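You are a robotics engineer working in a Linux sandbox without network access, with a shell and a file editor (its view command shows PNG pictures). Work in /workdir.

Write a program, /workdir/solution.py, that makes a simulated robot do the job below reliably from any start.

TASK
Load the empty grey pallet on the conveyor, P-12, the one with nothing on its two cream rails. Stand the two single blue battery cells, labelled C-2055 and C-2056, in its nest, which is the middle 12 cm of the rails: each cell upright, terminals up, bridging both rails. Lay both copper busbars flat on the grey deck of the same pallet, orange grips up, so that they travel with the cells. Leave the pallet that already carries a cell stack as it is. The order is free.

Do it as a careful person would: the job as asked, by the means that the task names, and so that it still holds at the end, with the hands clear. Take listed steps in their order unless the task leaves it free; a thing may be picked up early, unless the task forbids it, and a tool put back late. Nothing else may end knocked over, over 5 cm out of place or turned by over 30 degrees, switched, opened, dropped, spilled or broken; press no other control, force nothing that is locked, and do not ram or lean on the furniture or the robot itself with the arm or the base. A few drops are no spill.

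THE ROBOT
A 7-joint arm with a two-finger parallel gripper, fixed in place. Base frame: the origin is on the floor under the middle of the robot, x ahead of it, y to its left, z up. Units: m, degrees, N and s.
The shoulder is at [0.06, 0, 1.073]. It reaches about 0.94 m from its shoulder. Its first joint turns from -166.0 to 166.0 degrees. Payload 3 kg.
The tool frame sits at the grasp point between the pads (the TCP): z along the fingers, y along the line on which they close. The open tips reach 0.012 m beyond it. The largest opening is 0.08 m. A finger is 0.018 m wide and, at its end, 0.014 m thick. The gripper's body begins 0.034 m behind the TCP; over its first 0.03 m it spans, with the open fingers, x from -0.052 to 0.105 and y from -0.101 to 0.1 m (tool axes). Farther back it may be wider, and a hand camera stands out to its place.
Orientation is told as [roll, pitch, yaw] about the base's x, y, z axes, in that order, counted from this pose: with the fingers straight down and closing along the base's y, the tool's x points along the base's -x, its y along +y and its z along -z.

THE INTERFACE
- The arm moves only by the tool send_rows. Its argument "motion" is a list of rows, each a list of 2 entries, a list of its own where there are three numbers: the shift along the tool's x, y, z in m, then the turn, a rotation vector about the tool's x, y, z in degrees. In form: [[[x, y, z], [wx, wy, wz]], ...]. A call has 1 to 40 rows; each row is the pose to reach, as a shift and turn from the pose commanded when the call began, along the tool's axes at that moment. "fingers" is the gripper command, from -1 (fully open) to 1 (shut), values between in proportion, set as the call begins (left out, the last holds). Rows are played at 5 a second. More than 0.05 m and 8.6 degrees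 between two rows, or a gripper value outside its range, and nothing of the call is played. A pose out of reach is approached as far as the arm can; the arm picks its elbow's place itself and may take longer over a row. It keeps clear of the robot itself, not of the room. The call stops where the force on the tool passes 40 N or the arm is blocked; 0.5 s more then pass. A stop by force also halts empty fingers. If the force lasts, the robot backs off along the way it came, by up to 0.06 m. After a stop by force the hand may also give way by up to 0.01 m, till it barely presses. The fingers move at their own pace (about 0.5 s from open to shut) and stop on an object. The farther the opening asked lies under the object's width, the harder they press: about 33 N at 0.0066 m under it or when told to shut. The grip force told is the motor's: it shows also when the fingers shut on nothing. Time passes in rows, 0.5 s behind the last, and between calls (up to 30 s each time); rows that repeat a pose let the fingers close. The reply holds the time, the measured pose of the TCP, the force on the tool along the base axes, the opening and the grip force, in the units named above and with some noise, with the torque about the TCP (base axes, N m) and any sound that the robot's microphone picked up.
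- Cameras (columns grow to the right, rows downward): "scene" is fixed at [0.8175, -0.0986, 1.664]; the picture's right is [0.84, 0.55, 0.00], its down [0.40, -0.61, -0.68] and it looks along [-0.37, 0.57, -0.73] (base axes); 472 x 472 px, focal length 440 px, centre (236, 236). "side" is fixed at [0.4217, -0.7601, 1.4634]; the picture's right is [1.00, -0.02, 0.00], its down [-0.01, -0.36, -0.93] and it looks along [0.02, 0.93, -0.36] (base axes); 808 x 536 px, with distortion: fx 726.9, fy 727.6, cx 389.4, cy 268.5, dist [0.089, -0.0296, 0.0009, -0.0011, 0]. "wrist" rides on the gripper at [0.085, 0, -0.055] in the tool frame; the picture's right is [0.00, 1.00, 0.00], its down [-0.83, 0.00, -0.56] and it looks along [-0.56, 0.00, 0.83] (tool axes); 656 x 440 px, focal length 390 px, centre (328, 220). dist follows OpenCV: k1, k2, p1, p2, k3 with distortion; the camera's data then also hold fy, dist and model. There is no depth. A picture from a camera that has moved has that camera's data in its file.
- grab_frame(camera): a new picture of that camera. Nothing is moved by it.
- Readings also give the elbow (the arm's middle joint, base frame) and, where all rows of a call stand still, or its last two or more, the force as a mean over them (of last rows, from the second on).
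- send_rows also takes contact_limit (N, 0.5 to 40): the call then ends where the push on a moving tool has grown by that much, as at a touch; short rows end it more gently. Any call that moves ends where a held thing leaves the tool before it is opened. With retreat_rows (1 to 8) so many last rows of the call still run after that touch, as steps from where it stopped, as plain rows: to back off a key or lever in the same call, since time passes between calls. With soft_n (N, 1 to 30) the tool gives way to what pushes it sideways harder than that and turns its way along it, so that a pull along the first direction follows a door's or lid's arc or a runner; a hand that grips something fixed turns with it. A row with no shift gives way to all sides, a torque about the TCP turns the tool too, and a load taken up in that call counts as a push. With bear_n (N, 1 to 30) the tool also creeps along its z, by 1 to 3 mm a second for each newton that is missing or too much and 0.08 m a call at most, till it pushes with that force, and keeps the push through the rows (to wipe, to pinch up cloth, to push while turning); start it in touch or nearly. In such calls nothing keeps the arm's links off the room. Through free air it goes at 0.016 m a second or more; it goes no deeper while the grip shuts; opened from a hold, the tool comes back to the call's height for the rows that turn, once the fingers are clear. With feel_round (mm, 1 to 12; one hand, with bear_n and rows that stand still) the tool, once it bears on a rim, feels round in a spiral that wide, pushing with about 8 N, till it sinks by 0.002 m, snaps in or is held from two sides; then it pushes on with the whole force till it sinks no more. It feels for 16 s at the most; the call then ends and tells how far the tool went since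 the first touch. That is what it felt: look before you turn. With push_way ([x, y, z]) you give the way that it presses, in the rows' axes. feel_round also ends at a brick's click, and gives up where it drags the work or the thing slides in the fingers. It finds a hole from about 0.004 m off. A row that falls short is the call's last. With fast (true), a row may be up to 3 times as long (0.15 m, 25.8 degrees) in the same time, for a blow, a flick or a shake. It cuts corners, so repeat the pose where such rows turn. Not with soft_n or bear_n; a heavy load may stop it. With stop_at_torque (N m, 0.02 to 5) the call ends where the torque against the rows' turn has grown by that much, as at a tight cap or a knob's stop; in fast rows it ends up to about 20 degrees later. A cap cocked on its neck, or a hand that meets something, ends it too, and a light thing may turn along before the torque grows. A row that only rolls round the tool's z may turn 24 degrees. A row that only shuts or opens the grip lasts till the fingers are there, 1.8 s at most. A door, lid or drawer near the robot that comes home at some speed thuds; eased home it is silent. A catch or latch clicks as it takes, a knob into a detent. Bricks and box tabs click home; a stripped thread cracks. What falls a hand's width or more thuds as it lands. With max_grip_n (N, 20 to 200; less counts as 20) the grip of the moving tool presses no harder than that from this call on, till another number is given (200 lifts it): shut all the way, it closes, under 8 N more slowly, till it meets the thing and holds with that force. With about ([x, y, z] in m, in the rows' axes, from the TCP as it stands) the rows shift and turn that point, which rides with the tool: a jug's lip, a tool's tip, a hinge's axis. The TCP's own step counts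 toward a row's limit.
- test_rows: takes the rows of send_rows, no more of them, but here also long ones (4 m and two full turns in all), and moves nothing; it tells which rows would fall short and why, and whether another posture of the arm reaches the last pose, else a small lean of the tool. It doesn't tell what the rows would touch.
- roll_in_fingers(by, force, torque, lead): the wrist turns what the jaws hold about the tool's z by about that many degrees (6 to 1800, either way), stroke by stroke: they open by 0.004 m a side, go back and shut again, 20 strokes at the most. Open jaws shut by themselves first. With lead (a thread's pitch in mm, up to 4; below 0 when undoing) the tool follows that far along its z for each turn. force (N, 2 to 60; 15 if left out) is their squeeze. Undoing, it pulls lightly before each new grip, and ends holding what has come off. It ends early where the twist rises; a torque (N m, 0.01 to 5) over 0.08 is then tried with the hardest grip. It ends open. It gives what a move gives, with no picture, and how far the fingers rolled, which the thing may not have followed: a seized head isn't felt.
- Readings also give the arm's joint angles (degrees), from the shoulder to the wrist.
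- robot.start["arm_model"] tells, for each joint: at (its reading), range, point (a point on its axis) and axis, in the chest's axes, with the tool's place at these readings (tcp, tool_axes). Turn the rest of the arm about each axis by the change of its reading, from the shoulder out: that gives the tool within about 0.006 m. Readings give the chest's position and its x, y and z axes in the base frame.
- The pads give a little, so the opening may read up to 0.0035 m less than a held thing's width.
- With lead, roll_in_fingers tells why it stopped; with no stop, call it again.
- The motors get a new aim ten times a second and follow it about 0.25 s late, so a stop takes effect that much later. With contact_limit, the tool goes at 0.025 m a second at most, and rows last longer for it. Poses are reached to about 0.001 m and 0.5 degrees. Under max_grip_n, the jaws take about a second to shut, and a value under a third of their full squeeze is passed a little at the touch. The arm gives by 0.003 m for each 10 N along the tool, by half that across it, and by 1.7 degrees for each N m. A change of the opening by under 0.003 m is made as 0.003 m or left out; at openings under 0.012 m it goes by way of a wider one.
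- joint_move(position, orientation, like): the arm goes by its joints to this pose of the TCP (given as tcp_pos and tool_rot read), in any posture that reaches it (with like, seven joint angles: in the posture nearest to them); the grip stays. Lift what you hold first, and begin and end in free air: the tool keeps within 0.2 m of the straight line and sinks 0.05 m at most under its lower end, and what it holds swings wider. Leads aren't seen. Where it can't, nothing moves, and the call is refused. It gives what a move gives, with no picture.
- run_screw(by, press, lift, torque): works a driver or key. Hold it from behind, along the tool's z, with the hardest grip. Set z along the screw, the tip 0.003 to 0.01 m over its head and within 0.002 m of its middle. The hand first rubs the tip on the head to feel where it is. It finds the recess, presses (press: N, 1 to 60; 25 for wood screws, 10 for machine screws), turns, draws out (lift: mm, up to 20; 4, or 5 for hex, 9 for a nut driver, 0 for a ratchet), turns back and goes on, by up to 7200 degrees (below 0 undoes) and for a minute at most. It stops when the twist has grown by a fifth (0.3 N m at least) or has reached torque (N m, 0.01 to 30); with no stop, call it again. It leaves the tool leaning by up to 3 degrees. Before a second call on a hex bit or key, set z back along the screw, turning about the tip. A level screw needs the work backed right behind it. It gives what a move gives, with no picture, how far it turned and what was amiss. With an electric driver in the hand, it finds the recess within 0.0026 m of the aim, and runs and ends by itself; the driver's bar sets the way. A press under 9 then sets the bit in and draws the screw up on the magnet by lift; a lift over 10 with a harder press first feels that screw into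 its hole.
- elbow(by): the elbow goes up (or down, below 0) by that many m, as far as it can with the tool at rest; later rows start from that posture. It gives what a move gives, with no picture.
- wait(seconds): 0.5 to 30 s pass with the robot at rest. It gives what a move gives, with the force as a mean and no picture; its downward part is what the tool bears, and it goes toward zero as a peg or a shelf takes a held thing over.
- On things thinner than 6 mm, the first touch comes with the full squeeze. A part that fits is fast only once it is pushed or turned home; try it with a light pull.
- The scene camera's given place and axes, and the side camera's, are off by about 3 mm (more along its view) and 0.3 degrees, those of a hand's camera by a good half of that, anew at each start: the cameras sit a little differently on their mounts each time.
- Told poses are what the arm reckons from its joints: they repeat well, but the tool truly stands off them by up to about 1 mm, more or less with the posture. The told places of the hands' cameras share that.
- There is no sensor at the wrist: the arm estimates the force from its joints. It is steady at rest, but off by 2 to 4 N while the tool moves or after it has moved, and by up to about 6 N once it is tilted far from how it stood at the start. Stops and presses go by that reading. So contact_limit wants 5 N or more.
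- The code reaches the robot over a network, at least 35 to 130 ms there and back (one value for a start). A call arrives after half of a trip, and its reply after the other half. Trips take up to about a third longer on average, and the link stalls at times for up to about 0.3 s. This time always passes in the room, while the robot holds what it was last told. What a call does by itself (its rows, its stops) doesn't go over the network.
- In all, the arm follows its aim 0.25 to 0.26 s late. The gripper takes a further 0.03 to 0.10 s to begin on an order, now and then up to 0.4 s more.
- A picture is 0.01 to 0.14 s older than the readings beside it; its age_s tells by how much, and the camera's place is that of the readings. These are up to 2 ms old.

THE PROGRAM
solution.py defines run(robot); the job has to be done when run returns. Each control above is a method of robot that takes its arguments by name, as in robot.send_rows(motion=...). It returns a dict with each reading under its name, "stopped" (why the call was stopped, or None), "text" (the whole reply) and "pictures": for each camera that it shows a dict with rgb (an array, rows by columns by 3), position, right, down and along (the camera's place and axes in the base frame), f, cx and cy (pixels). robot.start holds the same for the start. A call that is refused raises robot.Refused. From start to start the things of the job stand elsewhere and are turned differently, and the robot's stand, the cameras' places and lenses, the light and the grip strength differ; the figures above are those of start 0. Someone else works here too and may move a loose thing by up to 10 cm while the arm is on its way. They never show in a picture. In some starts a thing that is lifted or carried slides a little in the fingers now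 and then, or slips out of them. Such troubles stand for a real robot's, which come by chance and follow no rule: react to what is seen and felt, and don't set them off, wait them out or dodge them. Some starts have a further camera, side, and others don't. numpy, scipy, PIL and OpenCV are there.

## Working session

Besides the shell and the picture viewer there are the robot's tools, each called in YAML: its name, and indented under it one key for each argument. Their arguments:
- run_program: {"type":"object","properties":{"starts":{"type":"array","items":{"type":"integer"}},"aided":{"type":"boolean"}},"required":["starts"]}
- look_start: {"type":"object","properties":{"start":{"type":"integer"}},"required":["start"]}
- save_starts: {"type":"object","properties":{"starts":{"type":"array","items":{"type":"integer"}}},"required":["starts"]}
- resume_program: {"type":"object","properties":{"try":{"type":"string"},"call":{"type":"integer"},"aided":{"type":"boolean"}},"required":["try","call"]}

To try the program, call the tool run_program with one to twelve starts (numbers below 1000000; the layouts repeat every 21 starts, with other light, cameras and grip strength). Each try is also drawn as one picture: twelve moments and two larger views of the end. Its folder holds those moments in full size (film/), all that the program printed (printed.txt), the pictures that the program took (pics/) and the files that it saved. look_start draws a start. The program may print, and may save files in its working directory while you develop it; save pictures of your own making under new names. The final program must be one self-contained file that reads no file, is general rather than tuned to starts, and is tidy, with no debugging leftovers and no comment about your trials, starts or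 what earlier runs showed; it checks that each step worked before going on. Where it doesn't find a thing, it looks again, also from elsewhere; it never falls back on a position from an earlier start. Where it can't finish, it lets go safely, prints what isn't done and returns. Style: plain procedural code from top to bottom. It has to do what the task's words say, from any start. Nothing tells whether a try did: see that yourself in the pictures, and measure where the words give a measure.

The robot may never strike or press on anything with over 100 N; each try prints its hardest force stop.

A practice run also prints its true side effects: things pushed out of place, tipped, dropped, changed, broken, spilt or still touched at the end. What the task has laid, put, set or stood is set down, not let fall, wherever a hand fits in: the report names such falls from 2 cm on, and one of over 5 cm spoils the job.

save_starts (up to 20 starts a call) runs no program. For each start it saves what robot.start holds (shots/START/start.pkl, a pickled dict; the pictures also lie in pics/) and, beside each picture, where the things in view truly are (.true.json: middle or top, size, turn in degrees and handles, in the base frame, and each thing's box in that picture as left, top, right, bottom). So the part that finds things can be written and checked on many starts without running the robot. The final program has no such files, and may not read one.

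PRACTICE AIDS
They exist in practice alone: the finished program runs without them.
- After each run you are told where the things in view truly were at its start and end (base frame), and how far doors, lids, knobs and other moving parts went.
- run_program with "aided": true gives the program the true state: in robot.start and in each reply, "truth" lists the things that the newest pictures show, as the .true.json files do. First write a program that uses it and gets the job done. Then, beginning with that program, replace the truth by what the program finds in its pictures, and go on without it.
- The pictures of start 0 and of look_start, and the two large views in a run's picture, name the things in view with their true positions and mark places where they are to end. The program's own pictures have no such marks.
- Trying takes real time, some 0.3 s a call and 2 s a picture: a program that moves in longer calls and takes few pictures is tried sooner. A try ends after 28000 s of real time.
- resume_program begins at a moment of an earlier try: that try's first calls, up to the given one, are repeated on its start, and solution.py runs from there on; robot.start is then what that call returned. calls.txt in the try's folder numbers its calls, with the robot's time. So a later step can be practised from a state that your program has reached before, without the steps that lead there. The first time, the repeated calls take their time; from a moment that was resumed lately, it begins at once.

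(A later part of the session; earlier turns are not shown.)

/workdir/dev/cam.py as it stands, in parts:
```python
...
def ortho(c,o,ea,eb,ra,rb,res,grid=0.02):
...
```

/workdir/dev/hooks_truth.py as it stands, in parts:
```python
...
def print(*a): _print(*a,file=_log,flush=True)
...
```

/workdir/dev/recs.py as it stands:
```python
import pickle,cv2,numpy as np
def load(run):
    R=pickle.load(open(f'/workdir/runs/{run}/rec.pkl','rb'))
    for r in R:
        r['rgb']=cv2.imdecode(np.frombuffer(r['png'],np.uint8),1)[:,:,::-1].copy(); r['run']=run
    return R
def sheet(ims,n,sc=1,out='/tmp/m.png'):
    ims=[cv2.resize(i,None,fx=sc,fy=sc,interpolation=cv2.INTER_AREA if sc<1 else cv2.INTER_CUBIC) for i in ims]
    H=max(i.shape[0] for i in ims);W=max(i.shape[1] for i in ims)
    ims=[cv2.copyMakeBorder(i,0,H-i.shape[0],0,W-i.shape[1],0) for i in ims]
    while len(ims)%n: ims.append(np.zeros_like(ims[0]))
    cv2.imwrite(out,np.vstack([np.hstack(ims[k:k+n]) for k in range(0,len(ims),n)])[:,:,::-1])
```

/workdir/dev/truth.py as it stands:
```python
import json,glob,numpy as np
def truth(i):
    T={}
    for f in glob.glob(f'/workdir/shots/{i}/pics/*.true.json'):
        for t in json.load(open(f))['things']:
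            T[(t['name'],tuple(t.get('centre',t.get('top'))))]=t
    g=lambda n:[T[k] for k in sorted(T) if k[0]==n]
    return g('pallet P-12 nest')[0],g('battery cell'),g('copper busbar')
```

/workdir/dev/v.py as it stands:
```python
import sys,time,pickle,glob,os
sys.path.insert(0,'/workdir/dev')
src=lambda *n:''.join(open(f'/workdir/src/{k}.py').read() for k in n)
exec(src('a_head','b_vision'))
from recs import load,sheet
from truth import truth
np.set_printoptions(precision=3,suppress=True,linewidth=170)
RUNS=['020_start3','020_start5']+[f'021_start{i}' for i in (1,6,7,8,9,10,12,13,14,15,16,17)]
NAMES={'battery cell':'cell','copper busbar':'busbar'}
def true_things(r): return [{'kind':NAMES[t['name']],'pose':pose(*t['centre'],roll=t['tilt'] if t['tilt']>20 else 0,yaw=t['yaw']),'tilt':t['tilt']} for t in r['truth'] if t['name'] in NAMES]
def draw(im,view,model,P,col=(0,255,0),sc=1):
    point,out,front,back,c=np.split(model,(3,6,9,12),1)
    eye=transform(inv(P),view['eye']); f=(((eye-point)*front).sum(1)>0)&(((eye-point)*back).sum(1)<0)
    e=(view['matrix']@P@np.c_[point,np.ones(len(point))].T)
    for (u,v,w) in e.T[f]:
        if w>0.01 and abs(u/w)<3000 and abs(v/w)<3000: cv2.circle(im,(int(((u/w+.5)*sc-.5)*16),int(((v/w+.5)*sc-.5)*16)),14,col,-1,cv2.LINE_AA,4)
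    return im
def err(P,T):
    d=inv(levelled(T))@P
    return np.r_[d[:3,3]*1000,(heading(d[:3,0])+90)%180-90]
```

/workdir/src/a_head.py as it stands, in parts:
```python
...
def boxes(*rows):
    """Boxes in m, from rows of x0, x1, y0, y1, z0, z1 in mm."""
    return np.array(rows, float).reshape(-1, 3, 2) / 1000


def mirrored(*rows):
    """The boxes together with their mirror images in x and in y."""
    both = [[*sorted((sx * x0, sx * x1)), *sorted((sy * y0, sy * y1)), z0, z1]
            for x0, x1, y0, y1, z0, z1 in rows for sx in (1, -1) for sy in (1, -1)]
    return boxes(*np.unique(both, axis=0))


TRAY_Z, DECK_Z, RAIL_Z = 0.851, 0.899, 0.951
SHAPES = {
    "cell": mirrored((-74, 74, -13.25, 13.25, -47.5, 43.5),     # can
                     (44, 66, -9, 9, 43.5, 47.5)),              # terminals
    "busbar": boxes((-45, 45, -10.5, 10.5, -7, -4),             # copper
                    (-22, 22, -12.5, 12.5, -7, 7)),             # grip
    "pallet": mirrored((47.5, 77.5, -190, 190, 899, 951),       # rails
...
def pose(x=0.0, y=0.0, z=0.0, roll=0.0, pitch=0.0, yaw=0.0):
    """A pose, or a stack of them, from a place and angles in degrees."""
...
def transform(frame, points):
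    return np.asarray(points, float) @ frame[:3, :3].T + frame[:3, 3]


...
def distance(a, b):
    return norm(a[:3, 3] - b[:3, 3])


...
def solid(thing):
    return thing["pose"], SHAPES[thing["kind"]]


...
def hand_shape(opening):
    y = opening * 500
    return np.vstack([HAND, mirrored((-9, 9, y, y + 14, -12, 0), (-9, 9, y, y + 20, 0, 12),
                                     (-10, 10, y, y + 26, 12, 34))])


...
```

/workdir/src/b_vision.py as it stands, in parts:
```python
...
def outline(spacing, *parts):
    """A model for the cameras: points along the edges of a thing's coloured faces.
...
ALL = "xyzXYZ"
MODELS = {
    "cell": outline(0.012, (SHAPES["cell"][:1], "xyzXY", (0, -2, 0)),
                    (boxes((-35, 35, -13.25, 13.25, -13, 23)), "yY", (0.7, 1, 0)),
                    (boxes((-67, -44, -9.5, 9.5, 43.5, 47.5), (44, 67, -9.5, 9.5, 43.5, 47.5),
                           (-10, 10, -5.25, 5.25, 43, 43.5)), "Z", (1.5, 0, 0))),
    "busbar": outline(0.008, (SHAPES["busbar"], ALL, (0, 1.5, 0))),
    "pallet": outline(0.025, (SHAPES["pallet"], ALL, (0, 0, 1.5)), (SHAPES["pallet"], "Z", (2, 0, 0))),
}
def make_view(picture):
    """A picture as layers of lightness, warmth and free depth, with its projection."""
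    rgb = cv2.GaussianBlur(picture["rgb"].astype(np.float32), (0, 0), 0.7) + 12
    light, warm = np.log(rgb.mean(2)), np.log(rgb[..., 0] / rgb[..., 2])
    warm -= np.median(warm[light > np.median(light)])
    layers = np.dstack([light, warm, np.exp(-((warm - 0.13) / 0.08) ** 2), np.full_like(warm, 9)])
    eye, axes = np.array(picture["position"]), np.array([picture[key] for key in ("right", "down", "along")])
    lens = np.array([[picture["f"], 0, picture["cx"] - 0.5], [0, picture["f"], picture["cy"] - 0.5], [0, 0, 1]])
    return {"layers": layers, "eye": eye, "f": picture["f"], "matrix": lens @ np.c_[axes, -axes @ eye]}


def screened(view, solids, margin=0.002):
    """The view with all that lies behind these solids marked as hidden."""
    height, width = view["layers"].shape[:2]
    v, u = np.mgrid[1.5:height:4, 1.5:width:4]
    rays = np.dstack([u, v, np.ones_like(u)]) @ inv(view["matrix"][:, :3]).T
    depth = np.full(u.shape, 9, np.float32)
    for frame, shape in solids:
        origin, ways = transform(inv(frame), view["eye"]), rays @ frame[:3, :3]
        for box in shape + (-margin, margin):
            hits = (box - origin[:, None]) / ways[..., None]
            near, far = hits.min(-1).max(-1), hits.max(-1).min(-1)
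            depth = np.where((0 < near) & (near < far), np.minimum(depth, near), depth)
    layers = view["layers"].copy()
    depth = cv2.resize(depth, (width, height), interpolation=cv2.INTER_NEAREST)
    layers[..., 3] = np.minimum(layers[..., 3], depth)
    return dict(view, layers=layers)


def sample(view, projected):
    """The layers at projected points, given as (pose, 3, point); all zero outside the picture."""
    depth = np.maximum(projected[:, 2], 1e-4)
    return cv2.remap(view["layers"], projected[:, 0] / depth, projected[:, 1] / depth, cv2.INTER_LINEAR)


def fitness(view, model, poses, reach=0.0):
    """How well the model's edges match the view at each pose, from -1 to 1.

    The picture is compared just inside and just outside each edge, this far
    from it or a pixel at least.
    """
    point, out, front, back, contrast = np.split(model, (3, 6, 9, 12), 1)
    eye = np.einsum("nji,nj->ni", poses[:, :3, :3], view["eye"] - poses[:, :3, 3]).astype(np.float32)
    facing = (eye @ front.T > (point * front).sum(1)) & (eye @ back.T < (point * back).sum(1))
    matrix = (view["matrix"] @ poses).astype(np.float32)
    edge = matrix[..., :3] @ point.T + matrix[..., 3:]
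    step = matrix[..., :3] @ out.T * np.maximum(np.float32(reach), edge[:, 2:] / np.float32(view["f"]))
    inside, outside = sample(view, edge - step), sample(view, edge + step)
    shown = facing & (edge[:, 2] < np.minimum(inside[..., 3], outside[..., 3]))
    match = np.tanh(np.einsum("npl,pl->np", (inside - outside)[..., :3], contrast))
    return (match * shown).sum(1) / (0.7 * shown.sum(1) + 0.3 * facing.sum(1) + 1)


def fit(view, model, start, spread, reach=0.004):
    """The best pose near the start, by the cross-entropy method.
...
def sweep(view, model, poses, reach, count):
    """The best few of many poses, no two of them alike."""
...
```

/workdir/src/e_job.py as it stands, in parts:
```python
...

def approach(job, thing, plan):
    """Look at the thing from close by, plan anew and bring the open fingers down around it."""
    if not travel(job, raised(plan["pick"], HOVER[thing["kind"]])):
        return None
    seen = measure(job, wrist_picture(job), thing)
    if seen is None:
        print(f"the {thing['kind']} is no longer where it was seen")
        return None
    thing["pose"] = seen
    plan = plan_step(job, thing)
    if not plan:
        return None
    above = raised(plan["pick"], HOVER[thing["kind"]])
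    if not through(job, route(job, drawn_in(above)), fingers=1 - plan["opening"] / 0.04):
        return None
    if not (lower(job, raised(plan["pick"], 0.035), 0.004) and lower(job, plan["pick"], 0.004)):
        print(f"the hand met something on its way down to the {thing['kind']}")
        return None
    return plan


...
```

View /tmp/m.png

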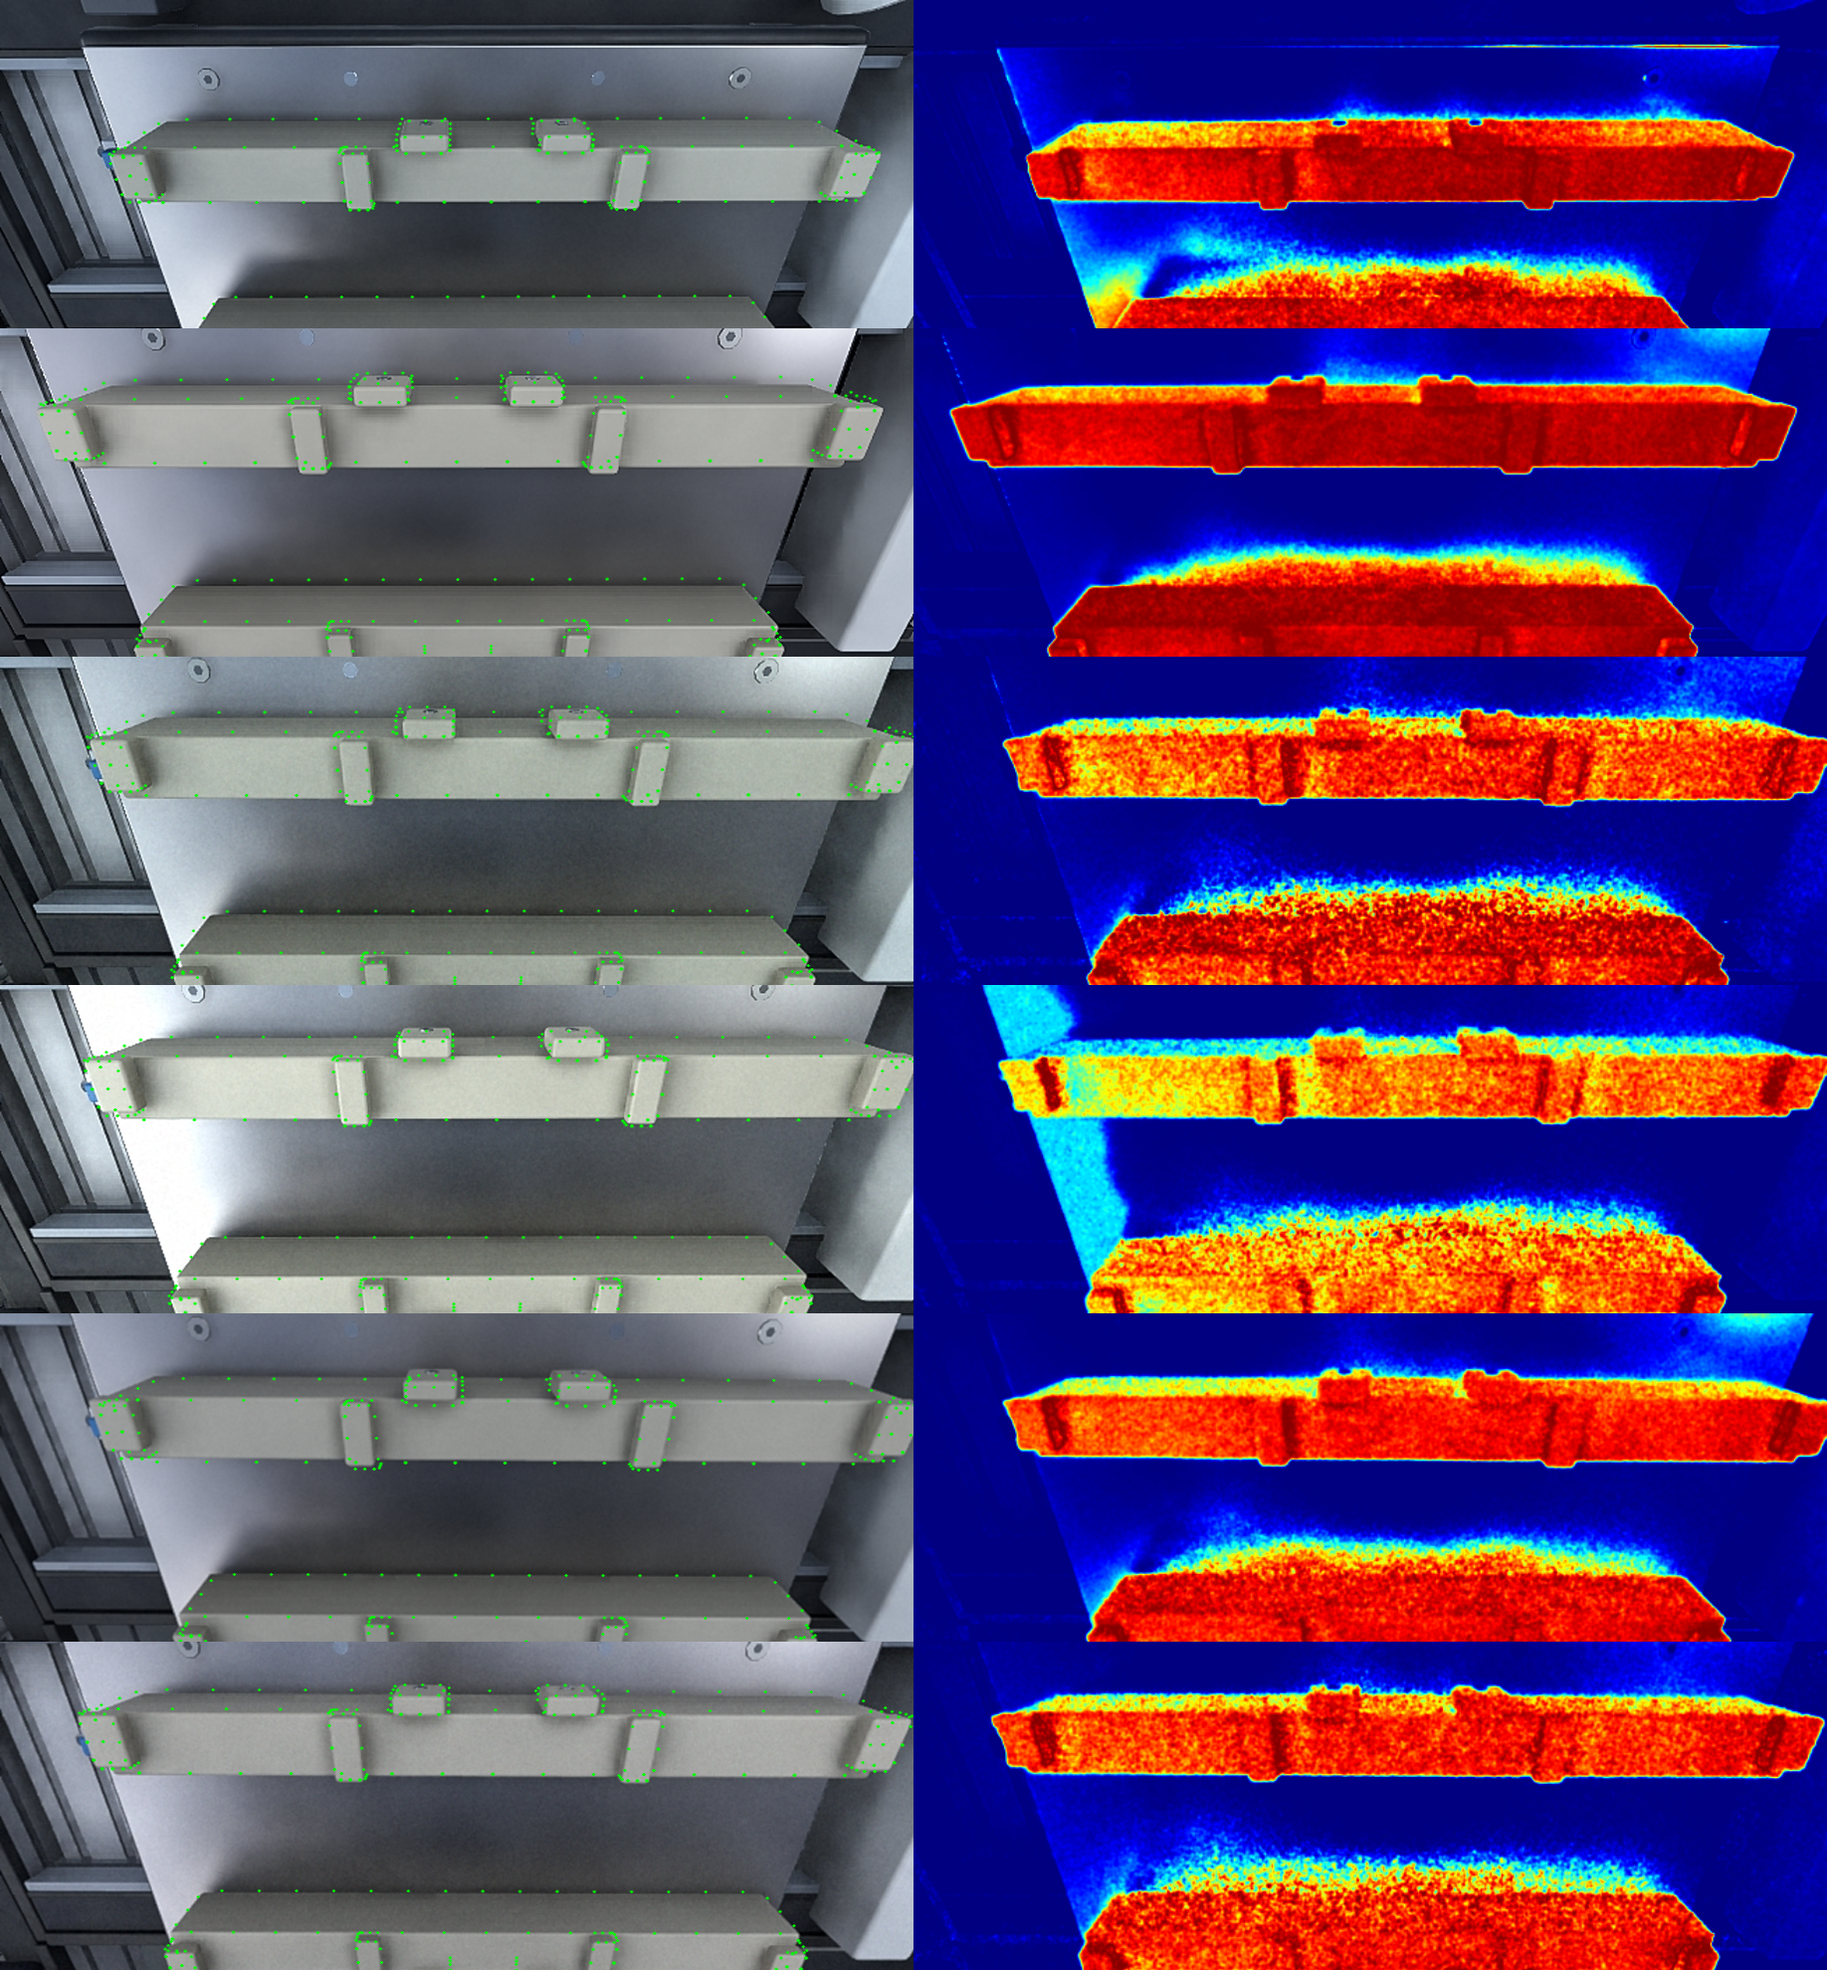

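```bash
cd /workdir && python - <<'E'
s=open('src/b_vision.py').read()
s=s.replace('(0, -2, 0)','(0, -2)').replace('(0.7, 1, 0)','(0.7, 1)').replace('(1.5, 0, 0)','(1.5, 0)').replace('(0, 1.5, 0)','(0, 1.5)')
s=s.replace('''outline(0.025, (SHAPES["pallet"], ALL, (0, 0, 1.5)), (SHAPES["pallet"], "Z", (2, 0, 0))),''','''outline(0.025, (SHAPES["pallet"], ALL, (0, 12)), (SHAPES["pallet"], "Z", (3, 0))),''')
s=s.replace('''np.exp(-((warm - 0.13) / 0.08) ** 2), ''','')
s=s.replace('layers[..., 3] = np.minimum(layers[..., 3], depth)','layers[..., 2] = np.minimum(layers[..., 2], depth)')
s=s.replace('np.minimum(inside[..., 3], outside[..., 3])','np.minimum(inside[..., 2], outside[..., 2])')
s=s.replace('(inside - outside)[..., :3]','(inside - outside)[..., :2]')
open('src/b_vision.py','w').write(s)
E
cat > /tmp/a.py <<'E'
exec(open('/workdir/dev/v.py').read())
rails=mirrored((47.5, 77.5, -190, 190, 899, 951))
M=outline(0.05,(rails,ALL,(0,12)),(rails,'Z',(2,0))); print(len(M),len(MODELS['pallet']))
x,y,turn=np.meshgrid(np.arange(-0.95,0.95,0.015),np.arange(-0.95,0.95,0.015),np.arange(-90,90,5))
r=np.hypot(x,y); k=(r>0.45)&(r<0.95)
x,y,turn=x[k],y[k],turn[k]
P=pose(x,y,0,yaw=np.degrees(np.arctan2(y,x))+turn); print(len(P))
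tops=np.array([(x,y,RAIL_Z,1) for x in(-.0625,.0625) for y in np.linspace(-.17,.17,7)]).T
def cream(v,P): return np.concatenate([np.exp(-((sample(v,(v['matrix']@P[i:i+20000]@tops).astype(np.float32))[...,1]-0.13)/0.08)**2).mean(1) for i in range(0,len(P),20000)])
E=[]
for i in range(40):
    s=pickle.load(open(f'shots/{i}/start.pkl','rb')); n=truth(i)[0]; T=pose(*n['top'][:2],0,yaw=n['yaw'])
    v=make_view(s['pictures']['scene']); t=time.time()
    c=cream(v,P)
    C=sweep(v,M,P[np.argsort(-c)[:1500]],0.01,5)
    F=np.array([fit(v,M,c,(0.006,0.015,0,0,0,2,0),0.008) for c in C])
    S=fitness(v,M,F,0.005)*cream(v,F); o=np.argsort(-S)
    far=[S[j] for j in o if distance(F[j],T)>0.06]
    print(i,S[o[0]].round(2),np.round(far[:1],2),err(F[o[0]],T).round(1))
rng=np.random.default_rng(1)
for run in RUNS:
    R=load(run); out=[]
    for r in R:
        if r['tag']=='survey' and distance(r['hand'],r['pallet']@pose(z=1.17))<0.15:
            v=screened(make_view(r),[(r['hand'],hand_shape(0.08))]+[solid(t) for t in true_things(r)]); T=r['pallet']
            G=T@pose(rng.uniform(-.015,.015),rng.uniform(-.05,.05),0,yaw=rng.uniform(-1.5,1.5)); t=time.time()
            g=np.meshgrid(np.arange(-.03,.03,.005),np.arange(-.08,.08,.005),np.arange(-3,3.1,1.5))
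            C=sweep(v,M,G@pose(g[0].ravel(),g[1].ravel(),0,yaw=g[2].ravel()),0.005,1)
            F=fit(v,MODELS['pallet'],C[0],(0.003,0.003,0.002,0,0,0.7,0))
            out.append([*err(F,T),fitness(v,MODELS['pallet'],F[None],0.002)[0]])
    out=np.array(out); print(run,out[0].round(2),np.abs(out-out[0]).max(0).round(2),'%.1f'%(time.time()-t))
E
python /tmp/a.py
```

```text
268 1252
351144
0 0.6 [0.19] [-9.2 -9.1  0.   0.4]
1 0.57 [0.28] [-4.   9.9  0.   0.3]
2 0.45 [0.27] [-0.6  5.2  0.  -0.1]
3 0.48 [0.32] [3.8 9.2 0.  0.2]
4 0.42 [0.33] [1.7 1.3 0.  0.2]
5 0.51 [0.44] [ 3.2 -5.7  0.   0.2]
6 0.59 [0.41] [-0.5 12.1  0.  -0. ]
7 0.49 [0.37] [12.2 -8.7  0.  -0.1]
8 0.65 [0.36] [ 3.1 -6.   0.  -0.2]
9 0.39 [0.32] [ 4.   2.4  0.  -0.1]
10 0.59 [0.46] [ 3.7 24.1  0.   0.2]
11 0.6 [0.31] [ 2.6 -6.9  0.   0. ]
12 0.52 [0.32] [-1.7  6.1  0.   0.5]
13 0.6 [] [  2.3 -11.3   0.    0.1]
14 0.6 [0.39] [ 2.6 15.8  0.   0.2]
15 0.53 [0.29] [-6.8 -7.3  0.   0.1]
16 0.62 [0.33] [-1.7  2.6  0.  -0.1]
17 0.5 [0.27] [ 4.  -3.4  0.  -0.2]
18 0.43 [0.29] [-4.3  9.2  0.  -0.5]
19 0.55 [0.29] [-5.  56.2  0.   0.1]
20 0.59 [0.32] [-3.4 -6.7  0.   0.4]
21 0.61 [0.49] [-2.5  8.7  0.   0.3]
22 0.62 [0.31] [ 1.7 -0.5  0.   0.1]
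23 0.63 [] [ 7.6 -7.5  0.  -0.1]
24 0.61 [0.33] [ 4.8  4.4  0.  -0.3]
25 0.54 [0.43] [-4.   3.6  0.   0.3]
26 0.56 [] [ 0.8 15.9  0.  -0.1]
27 0.4 [0.31] [-0.6  9.3  0.  -0. ]
28 0.61 [] [-1.3  9.4  0.   0.2]
29 0.51 [0.47] [-2.5  5.9  0.  -0.3]
30 0.57 [0.25] [ -0.8 -15.1   0.    0.2]
31 0.61 [0.54] [  2.9 -17.5   0.    0. ]
32 0.62 [] [3.8 3.4 0.  0. ]
33 0.61 [0.3] [0.4 2.1 0.  0.3]
34 0.57 [0.28] [-2.7  4.1  0.   0.2]
35 0.55 [0.34] [ -1.7 -12.6   0.    0.6]
36 0.44 [0.39] [ 0.1 20.9  0.  -0.3]
37 0.53 [0.31] [-0.9  0.1  0.   0.1]
38 0.68 [0.35] [-3.3 -0.   0.   0.3]
39 0.55 [0.32] [ 5.5 -0.2  0.  -0.2]
020_start3 [ 0.15  0.35 -1.04 -0.    0.61] [0.22 0.63 0.95 0.05 0.11] 0.2
020_start5 [ 1.76  0.76  3.74 -0.17  0.65] [0.22 0.49 0.54 0.05 0.16] 0.2
021_start1 [ 1.72  1.89  0.93 -0.21  0.63] [0.38 0.47 0.31 0.09 0.15] 0.2
021_start6 [-0.56  0.28 -1.46  0.26  0.63] [0.45 0.34 0.27 0.08 0.13] 0.2
021_start7 [-2.17 -1.54  2.43 -0.17  0.64] [ 0.63 14.75  1.69  0.07  0.41] 0.2
021_start8 [ 1.13 -0.6  -0.6  -0.04  0.64] [0.26 0.43 0.36 0.09 0.14] 0.2
021_start9 [ 0.06 -1.14 -0.19  0.13  0.64] [0.64 0.62 0.49 0.05 0.12] 0.2
021_start10 [-1.34 -0.11 -1.86 -0.18  0.63] [0.65 1.03 0.6  0.07 0.14] 0.2
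021_start12 [-1.89  0.5   3.71 -0.12  0.63] [ 1.25 16.18  3.49  0.1   0.41] 0.2
021_start13 [0.99 1.73 2.41 0.05 0.64] [ 1.7  15.83  4.26  0.09  0.45] 0.2
021_start14 [-3.01  0.46  1.55 -0.16  0.64] [0.22 0.97 0.27 0.03 0.13] 0.2
021_start15 [-2.85 -0.26 -0.22  0.06  0.64] [0.17 0.2  0.09 0.05 0.06] 0.2
021_start16 [-0.18 -1.52 -0.34  0.23  0.65] [0.77 1.01 0.35 0.04 0.13] 0.2
021_start17 [ 1.12 -0.89  1.07  0.15  0.64] [0.25 0.92 1.04 0.12 0.14] 0.2
```

```bash
cd /workdir && cat > /tmp/a.py <<'E'
exec(open('/workdir/dev/v.py').read())
ims=[]
for run,ks in (('021_start6',(2,3)),('021_start9',(2,3)),('021_start15',(6,7))):
    R=load(run)
    for k in ks:
        r=R[k]; v=make_view(r); T=min((t for t in true_things(r) if t['kind']=='cell'),key=lambda t:distance(t['pose'],r['hand']))
        if r['tag']=='check_hold': F=fit(v,MODELS['cell'],r['hand']@r['held'],(0.003,0.002,0.003,0,1,0,0),0.003)
        else: F=fit(v,MODELS['cell'],T['pose'],(0.003,0.003,0.002,1,1,1,0))
        print(run,k,err(F,T['pose']),fitness(v,MODELS['cell'],F[None]),T['tilt'])
        im=cv2.resize(r['rgb'],None,fx=2,fy=2,interpolation=cv2.INTER_CUBIC)
        ims.append(draw(im,v,MODELS['cell'],F,sc=2)[:,350:960])
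sheet(ims[::2]+ims[1::2],3,1)
E
python /tmp/a.py
```

```text
021_start6 2 [ 2.674  1.268 -3.899  0.14 ] [0.568] 1
021_start6 3 [ 1.963  0.102 -1.369 -0.114] [0.271] 1
021_start9 2 [ 0.859  1.618 -1.106  0.276] [0.506] 1
021_start9 3 [ 0.59   1.2   -1.658  0.1  ] [0.273] 1
021_start15 6 [ 0.245  0.176 -2.698 -0.065] [0.566] 1
021_start15 7 [-0.936  0.216 -1.907  0.   ] [0.284] 1
```

View /tmp/m.png

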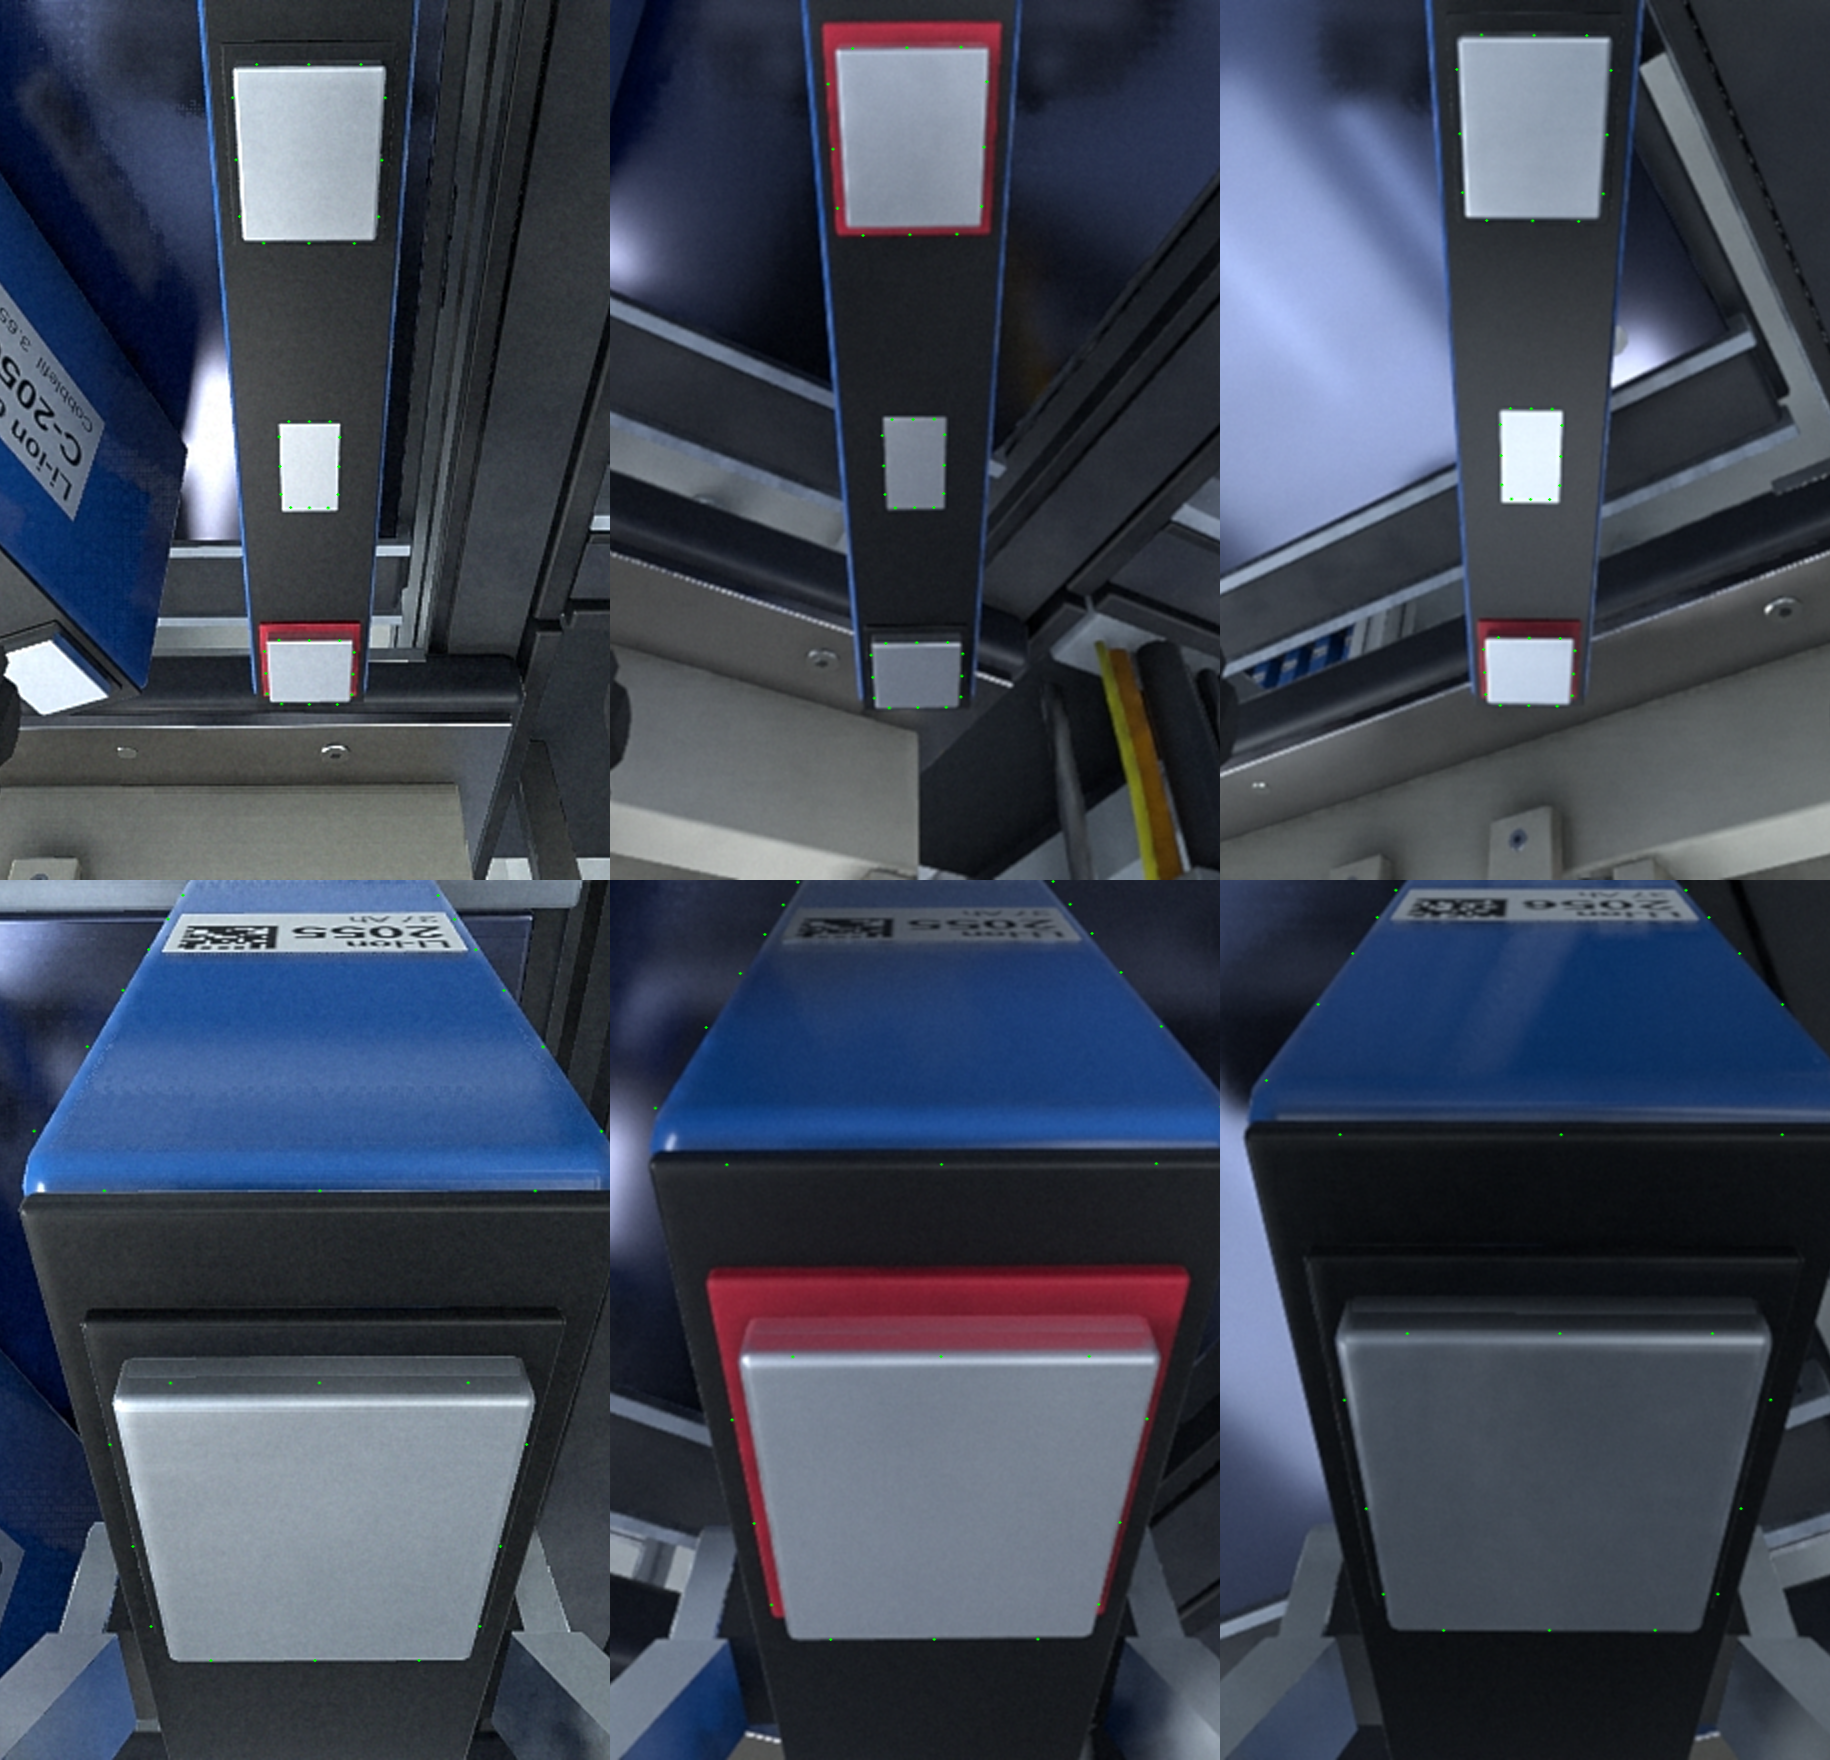

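```bash
cd /workdir && cat > /tmp/a.py <<'E'
exec(open('/workdir/dev/v.py').read())
import collections
def resid(v,model,P,span=0.003):
    point,out,front,back,c=np.split(model,(3,6,9,12),1)
    offs=np.arange(-span,span,0.00005); res=[]
    eye=transform(inv(P),v['eye']); f=(((eye-point)*front).sum(1)>0)&(((eye-point)*back).sum(1)<0)
    for i in np.where(f)[0]:
        pts=point[i]+offs[:,None]*out[i]
        e=(v['matrix']@P@np.c_[pts,np.ones(len(pts))].T)[None].astype(np.float32); s=sample(v,e)[0]
        if (s[:,2]<e[0,2]).any(): continue
        g=-np.gradient(cv2.GaussianBlur((s[:,:2]@c[i])[None],(0,0),4)[0]); k=g.argmax()
        if g[max(0,k-20):k+20].sum()>0.4 and 3<k<len(offs)-4: res.append((i,offs[k]*1000))
    return res
def report(model,data,spread):
    G=collections.defaultdict(list); E=[]
    for r,P0,T in data:
        v=screened(make_view(r),[(r['hand'],hand_shape(r['opening']))])
        F=fit(v,model,P0,spread); F=fit(v,model,F,np.array(spread)/3,0.001)
        E.append([*err(F,T),np.degrees(np.arcsin(F[2,0])),fitness(v,model,F[None])[0]])
        for i,o in resid(v,model,F):
            p,out=model[i,:3]*1000,model[i,3:6]
            key=tuple('%s%.1f%s'%('xyz'[a],abs(p[a]) if a<2 else p[a],'' if out[a]*p[a]>0 or a==2 else 'in') for a in range(3) if out[a])+('f'+'xyz'[int(np.abs(model[i,6:9]).argmax())],str(model[i,12:]))
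            G[key].append(o)
    for k in sorted(G):
        if len(G[k])>8: print('  ',k,len(G[k]),np.percentile(G[k],[25,50,75]).round(2))
    E=np.array(E); print('  mean',E.mean(0),'sd',E.std(0)); return E
A=[];H=[];S=[]
for run in RUNS:
    R=load(run)
    for k,r in enumerate(R):
        C=[t for t in true_things(r) if t['kind']=='cell' and t['tilt']<20]
        if not C: continue
        T=min(C,key=lambda t:distance(t['pose'],r['hand']))
        if r['tag']=='approach' and distance(T['pose'],r['hand'])<0.11 and R[min(k+1,len(R)-1)].get('kind')=='cell': A.append((r,T['pose'],T['pose']))
        if r['tag']=='check_hold' and r.get('kind')=='cell' and R[k-1]['tag']=='approach': H.append((r,r['hand']@r['held'],T['pose']))
        if k==1: S+=[(r,t['pose'],t['pose']) for t in C]
pickle.dump((A,H,S),open('/tmp/sets.pkl','wb'))
M=outline(0.012, (SHAPES["cell"][:1], "xyzXY", (0, -2)),
      (boxes((-35, 35, -13.25, 13.25, -13, 23)), "yY", (0.7, 1)),
      (boxes((-66, -44, -9, 9, 43.5, 47.5), (44, 66, -9, 9, 43.5, 47.5),(-10, 10, -5, 5, 43, 43.5)), "Z", (1.5, 0)))
print('approach');report(M,A,(0.003,0.003,0.002,1,1,1,0))
print('hand');report(M,H,(0.003,0.002,0.003,0,1,0,0))
print('survey');report(M,S,(0.003,0.003,0.002,1,1,1,0))
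print([ [t['tilt'] for t in true_things(r) if t['kind']==r['kind'] and distance(t['pose'],r['hand'])<0.06] for run in RUNS for r in load(run) if r['tag']=='check_hold' and r['kind']=='cell'])
E
python /tmp/a.py
```

```text
approach
   ('x10.0', 'fz', '[1.5 0. ]') 180 [0.05 0.35 0.6 ]
   ('x44.0in', 'fz', '[1.5 0. ]') 180 [-0.1  0.4  0.6]
   ('x66.0', 'fz', '[1.5 0. ]') 175 [-0.05  0.    0.15]
   ('y5.0', 'fz', '[1.5 0. ]') 180 [0.15 0.2  0.25]
   ('y9.0', 'fz', '[1.5 0. ]') 360 [-0.05  0.    0.1 ]
  mean [-0.58  -0.605  1.394  0.065 -0.164  0.577] sd [1.497 1.573 1.867 0.298 0.696 0.039]
hand
   ('x44.0in', 'fz', '[1.5 0. ]') 72 [-0.15 -0.1  -0.05]
   ('x66.0', 'fz', '[1.5 0. ]') 84 [0.1 0.2 0.3]
   ('x74.0', 'y13.2', 'fx', '[ 0. -2.]') 246 [-0.4  -0.2  -0.05]
   ('y9.0', 'fz', '[1.5 0. ]') 166 [0.05 0.1  0.15]
   ('z43.5', 'fx', '[ 0. -2.]') 84 [-0.36  0.03  0.25]
  mean [ 0.439 -0.333  1.491  0.025  0.357  0.271] sd [2.188 1.752 2.02  0.229 1.255 0.032]
survey
   ('x10.0', 'fz', '[1.5 0. ]') 144 [0.35 0.75 1.21]
   ('x35.0', 'fy', '[0.7 1. ]') 57 [0.75 1.25 1.8 ]
   ('x44.0in', 'fz', '[1.5 0. ]') 143 [0.5  0.8  1.28]
   ('x66.0', 'fz', '[1.5 0. ]') 132 [0.04 0.38 0.75]
   ('x74.0', 'y13.2', 'fx', '[ 0. -2.]') 167 [-0.47  0.1   0.7 ]
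   ('x74.0', 'y13.2', 'fy', '[ 0. -2.]') 188 [-1.2  -0.6   0.01]
   ('x74.0', 'z-47.5', 'fx', '[ 0. -2.]') 42 [-1.42 -0.82 -0.01]
   ('y13.2', 'z-47.5', 'fy', '[ 0. -2.]') 128 [-0.55 -0.12  0.48]
   ('y5.0', 'fz', '[1.5 0. ]') 144 [0.3  0.7  1.16]
   ('y9.0', 'fz', '[1.5 0. ]') 274 [0.35 0.65 1.1 ]
   ('z-13.0', 'fy', '[0.7 1. ]') 29 [0.1 0.9 1.6]
   ('z23.0', 'fy', '[0.7 1. ]') 49 [0.4  1.2  1.55]
   ('z43.5', 'fx', '[ 0. -2.]') 45 [-1.6  -0.95 -0.1 ]
   ('z43.5', 'fy', '[ 0. -2.]') 107 [-1.62 -1.1   1.58]
  mean [0.306 0.138 1.034 0.088 0.133 0.42 ] sd [2.851 1.871 1.896 0.446 0.768 0.157]
[[1], [1], [1], [0], [0], [0], [0], [1], [0], [0], [0], [0], [1], [1], [1], [1], [1], [1], [1], [1], [1], [0], [0], [1], [0], [0], [0], [0], [0], [0], [0], [1], [1], [2], [1], [1], [1], [0], [1], [1], [1], [0], [0], [0], [0], [0], [0], [3], [1], [0], [1], [1], [1], [1], [1], [1], [1], [1], [1], [0], [0], [0], [1], [1], [1], [5], [5], [0], [1], [1], [1], [0], [1], [1], [1], [2], [1], [1], [1], [1], [1], [1], [5], [1]]
```

```bash
cd /workdir && cat > /tmp/b.py <<'E'
exec(open('/workdir/dev/v.py').read())
from cam import ortho
A,H,S=pickle.load(open('/tmp/sets.pkl','rb'))
M=outline(0.004, (SHAPES["cell"][:1], "xyzXY", (0, -2)),
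      (boxes((-66, -44, -9, 9, 43.5, 47.5), (44, 66, -9, 9, 43.5, 47.5),(-10, 10, -5, 5, 43, 43.5)), "Z", (1.5, 0)))
ims=[]
for r,P0,T in H[::3]:
    v=make_view(r); F=fit(v,M,P0,(0.003,0.002,0.003,0,0,0,0))
    c={k:(np.array(x) if isinstance(x,list) else x) for k,x in r.items()}
    s=np.sign(transform(inv(F),v['eye'])[0])
    ims.append(ortho(c,transform(F,(s*0.074,0,0)),F[:3,1],-F[:3,2],(-.018,.018),(-.048,.048),0.0002,0.01)[:,:,::-1])
for r,P0,T in S:
    v=make_view(r); F=fit(v,MODELS['cell'],P0,(0.003,0.003,0.002,1,1,1,0))
    e=transform(inv(F),v['eye']); s=np.sign(e[0])
    if (abs(e[0])-0.074)/norm(e)>0.25 and len(ims)<20:
        c={k:(np.array(x) if isinstance(x,list) else x) for k,x in r.items()}
        ims.append(ortho(c,transform(F,(s*0.074,0,0)),F[:3,1],-F[:3,2],(-.018,.018),(-.048,.048),0.0002,0.01)[:,:,::-1])
sheet(ims,10,1)
E
python /tmp/b.py
```

```text
(no output)
```

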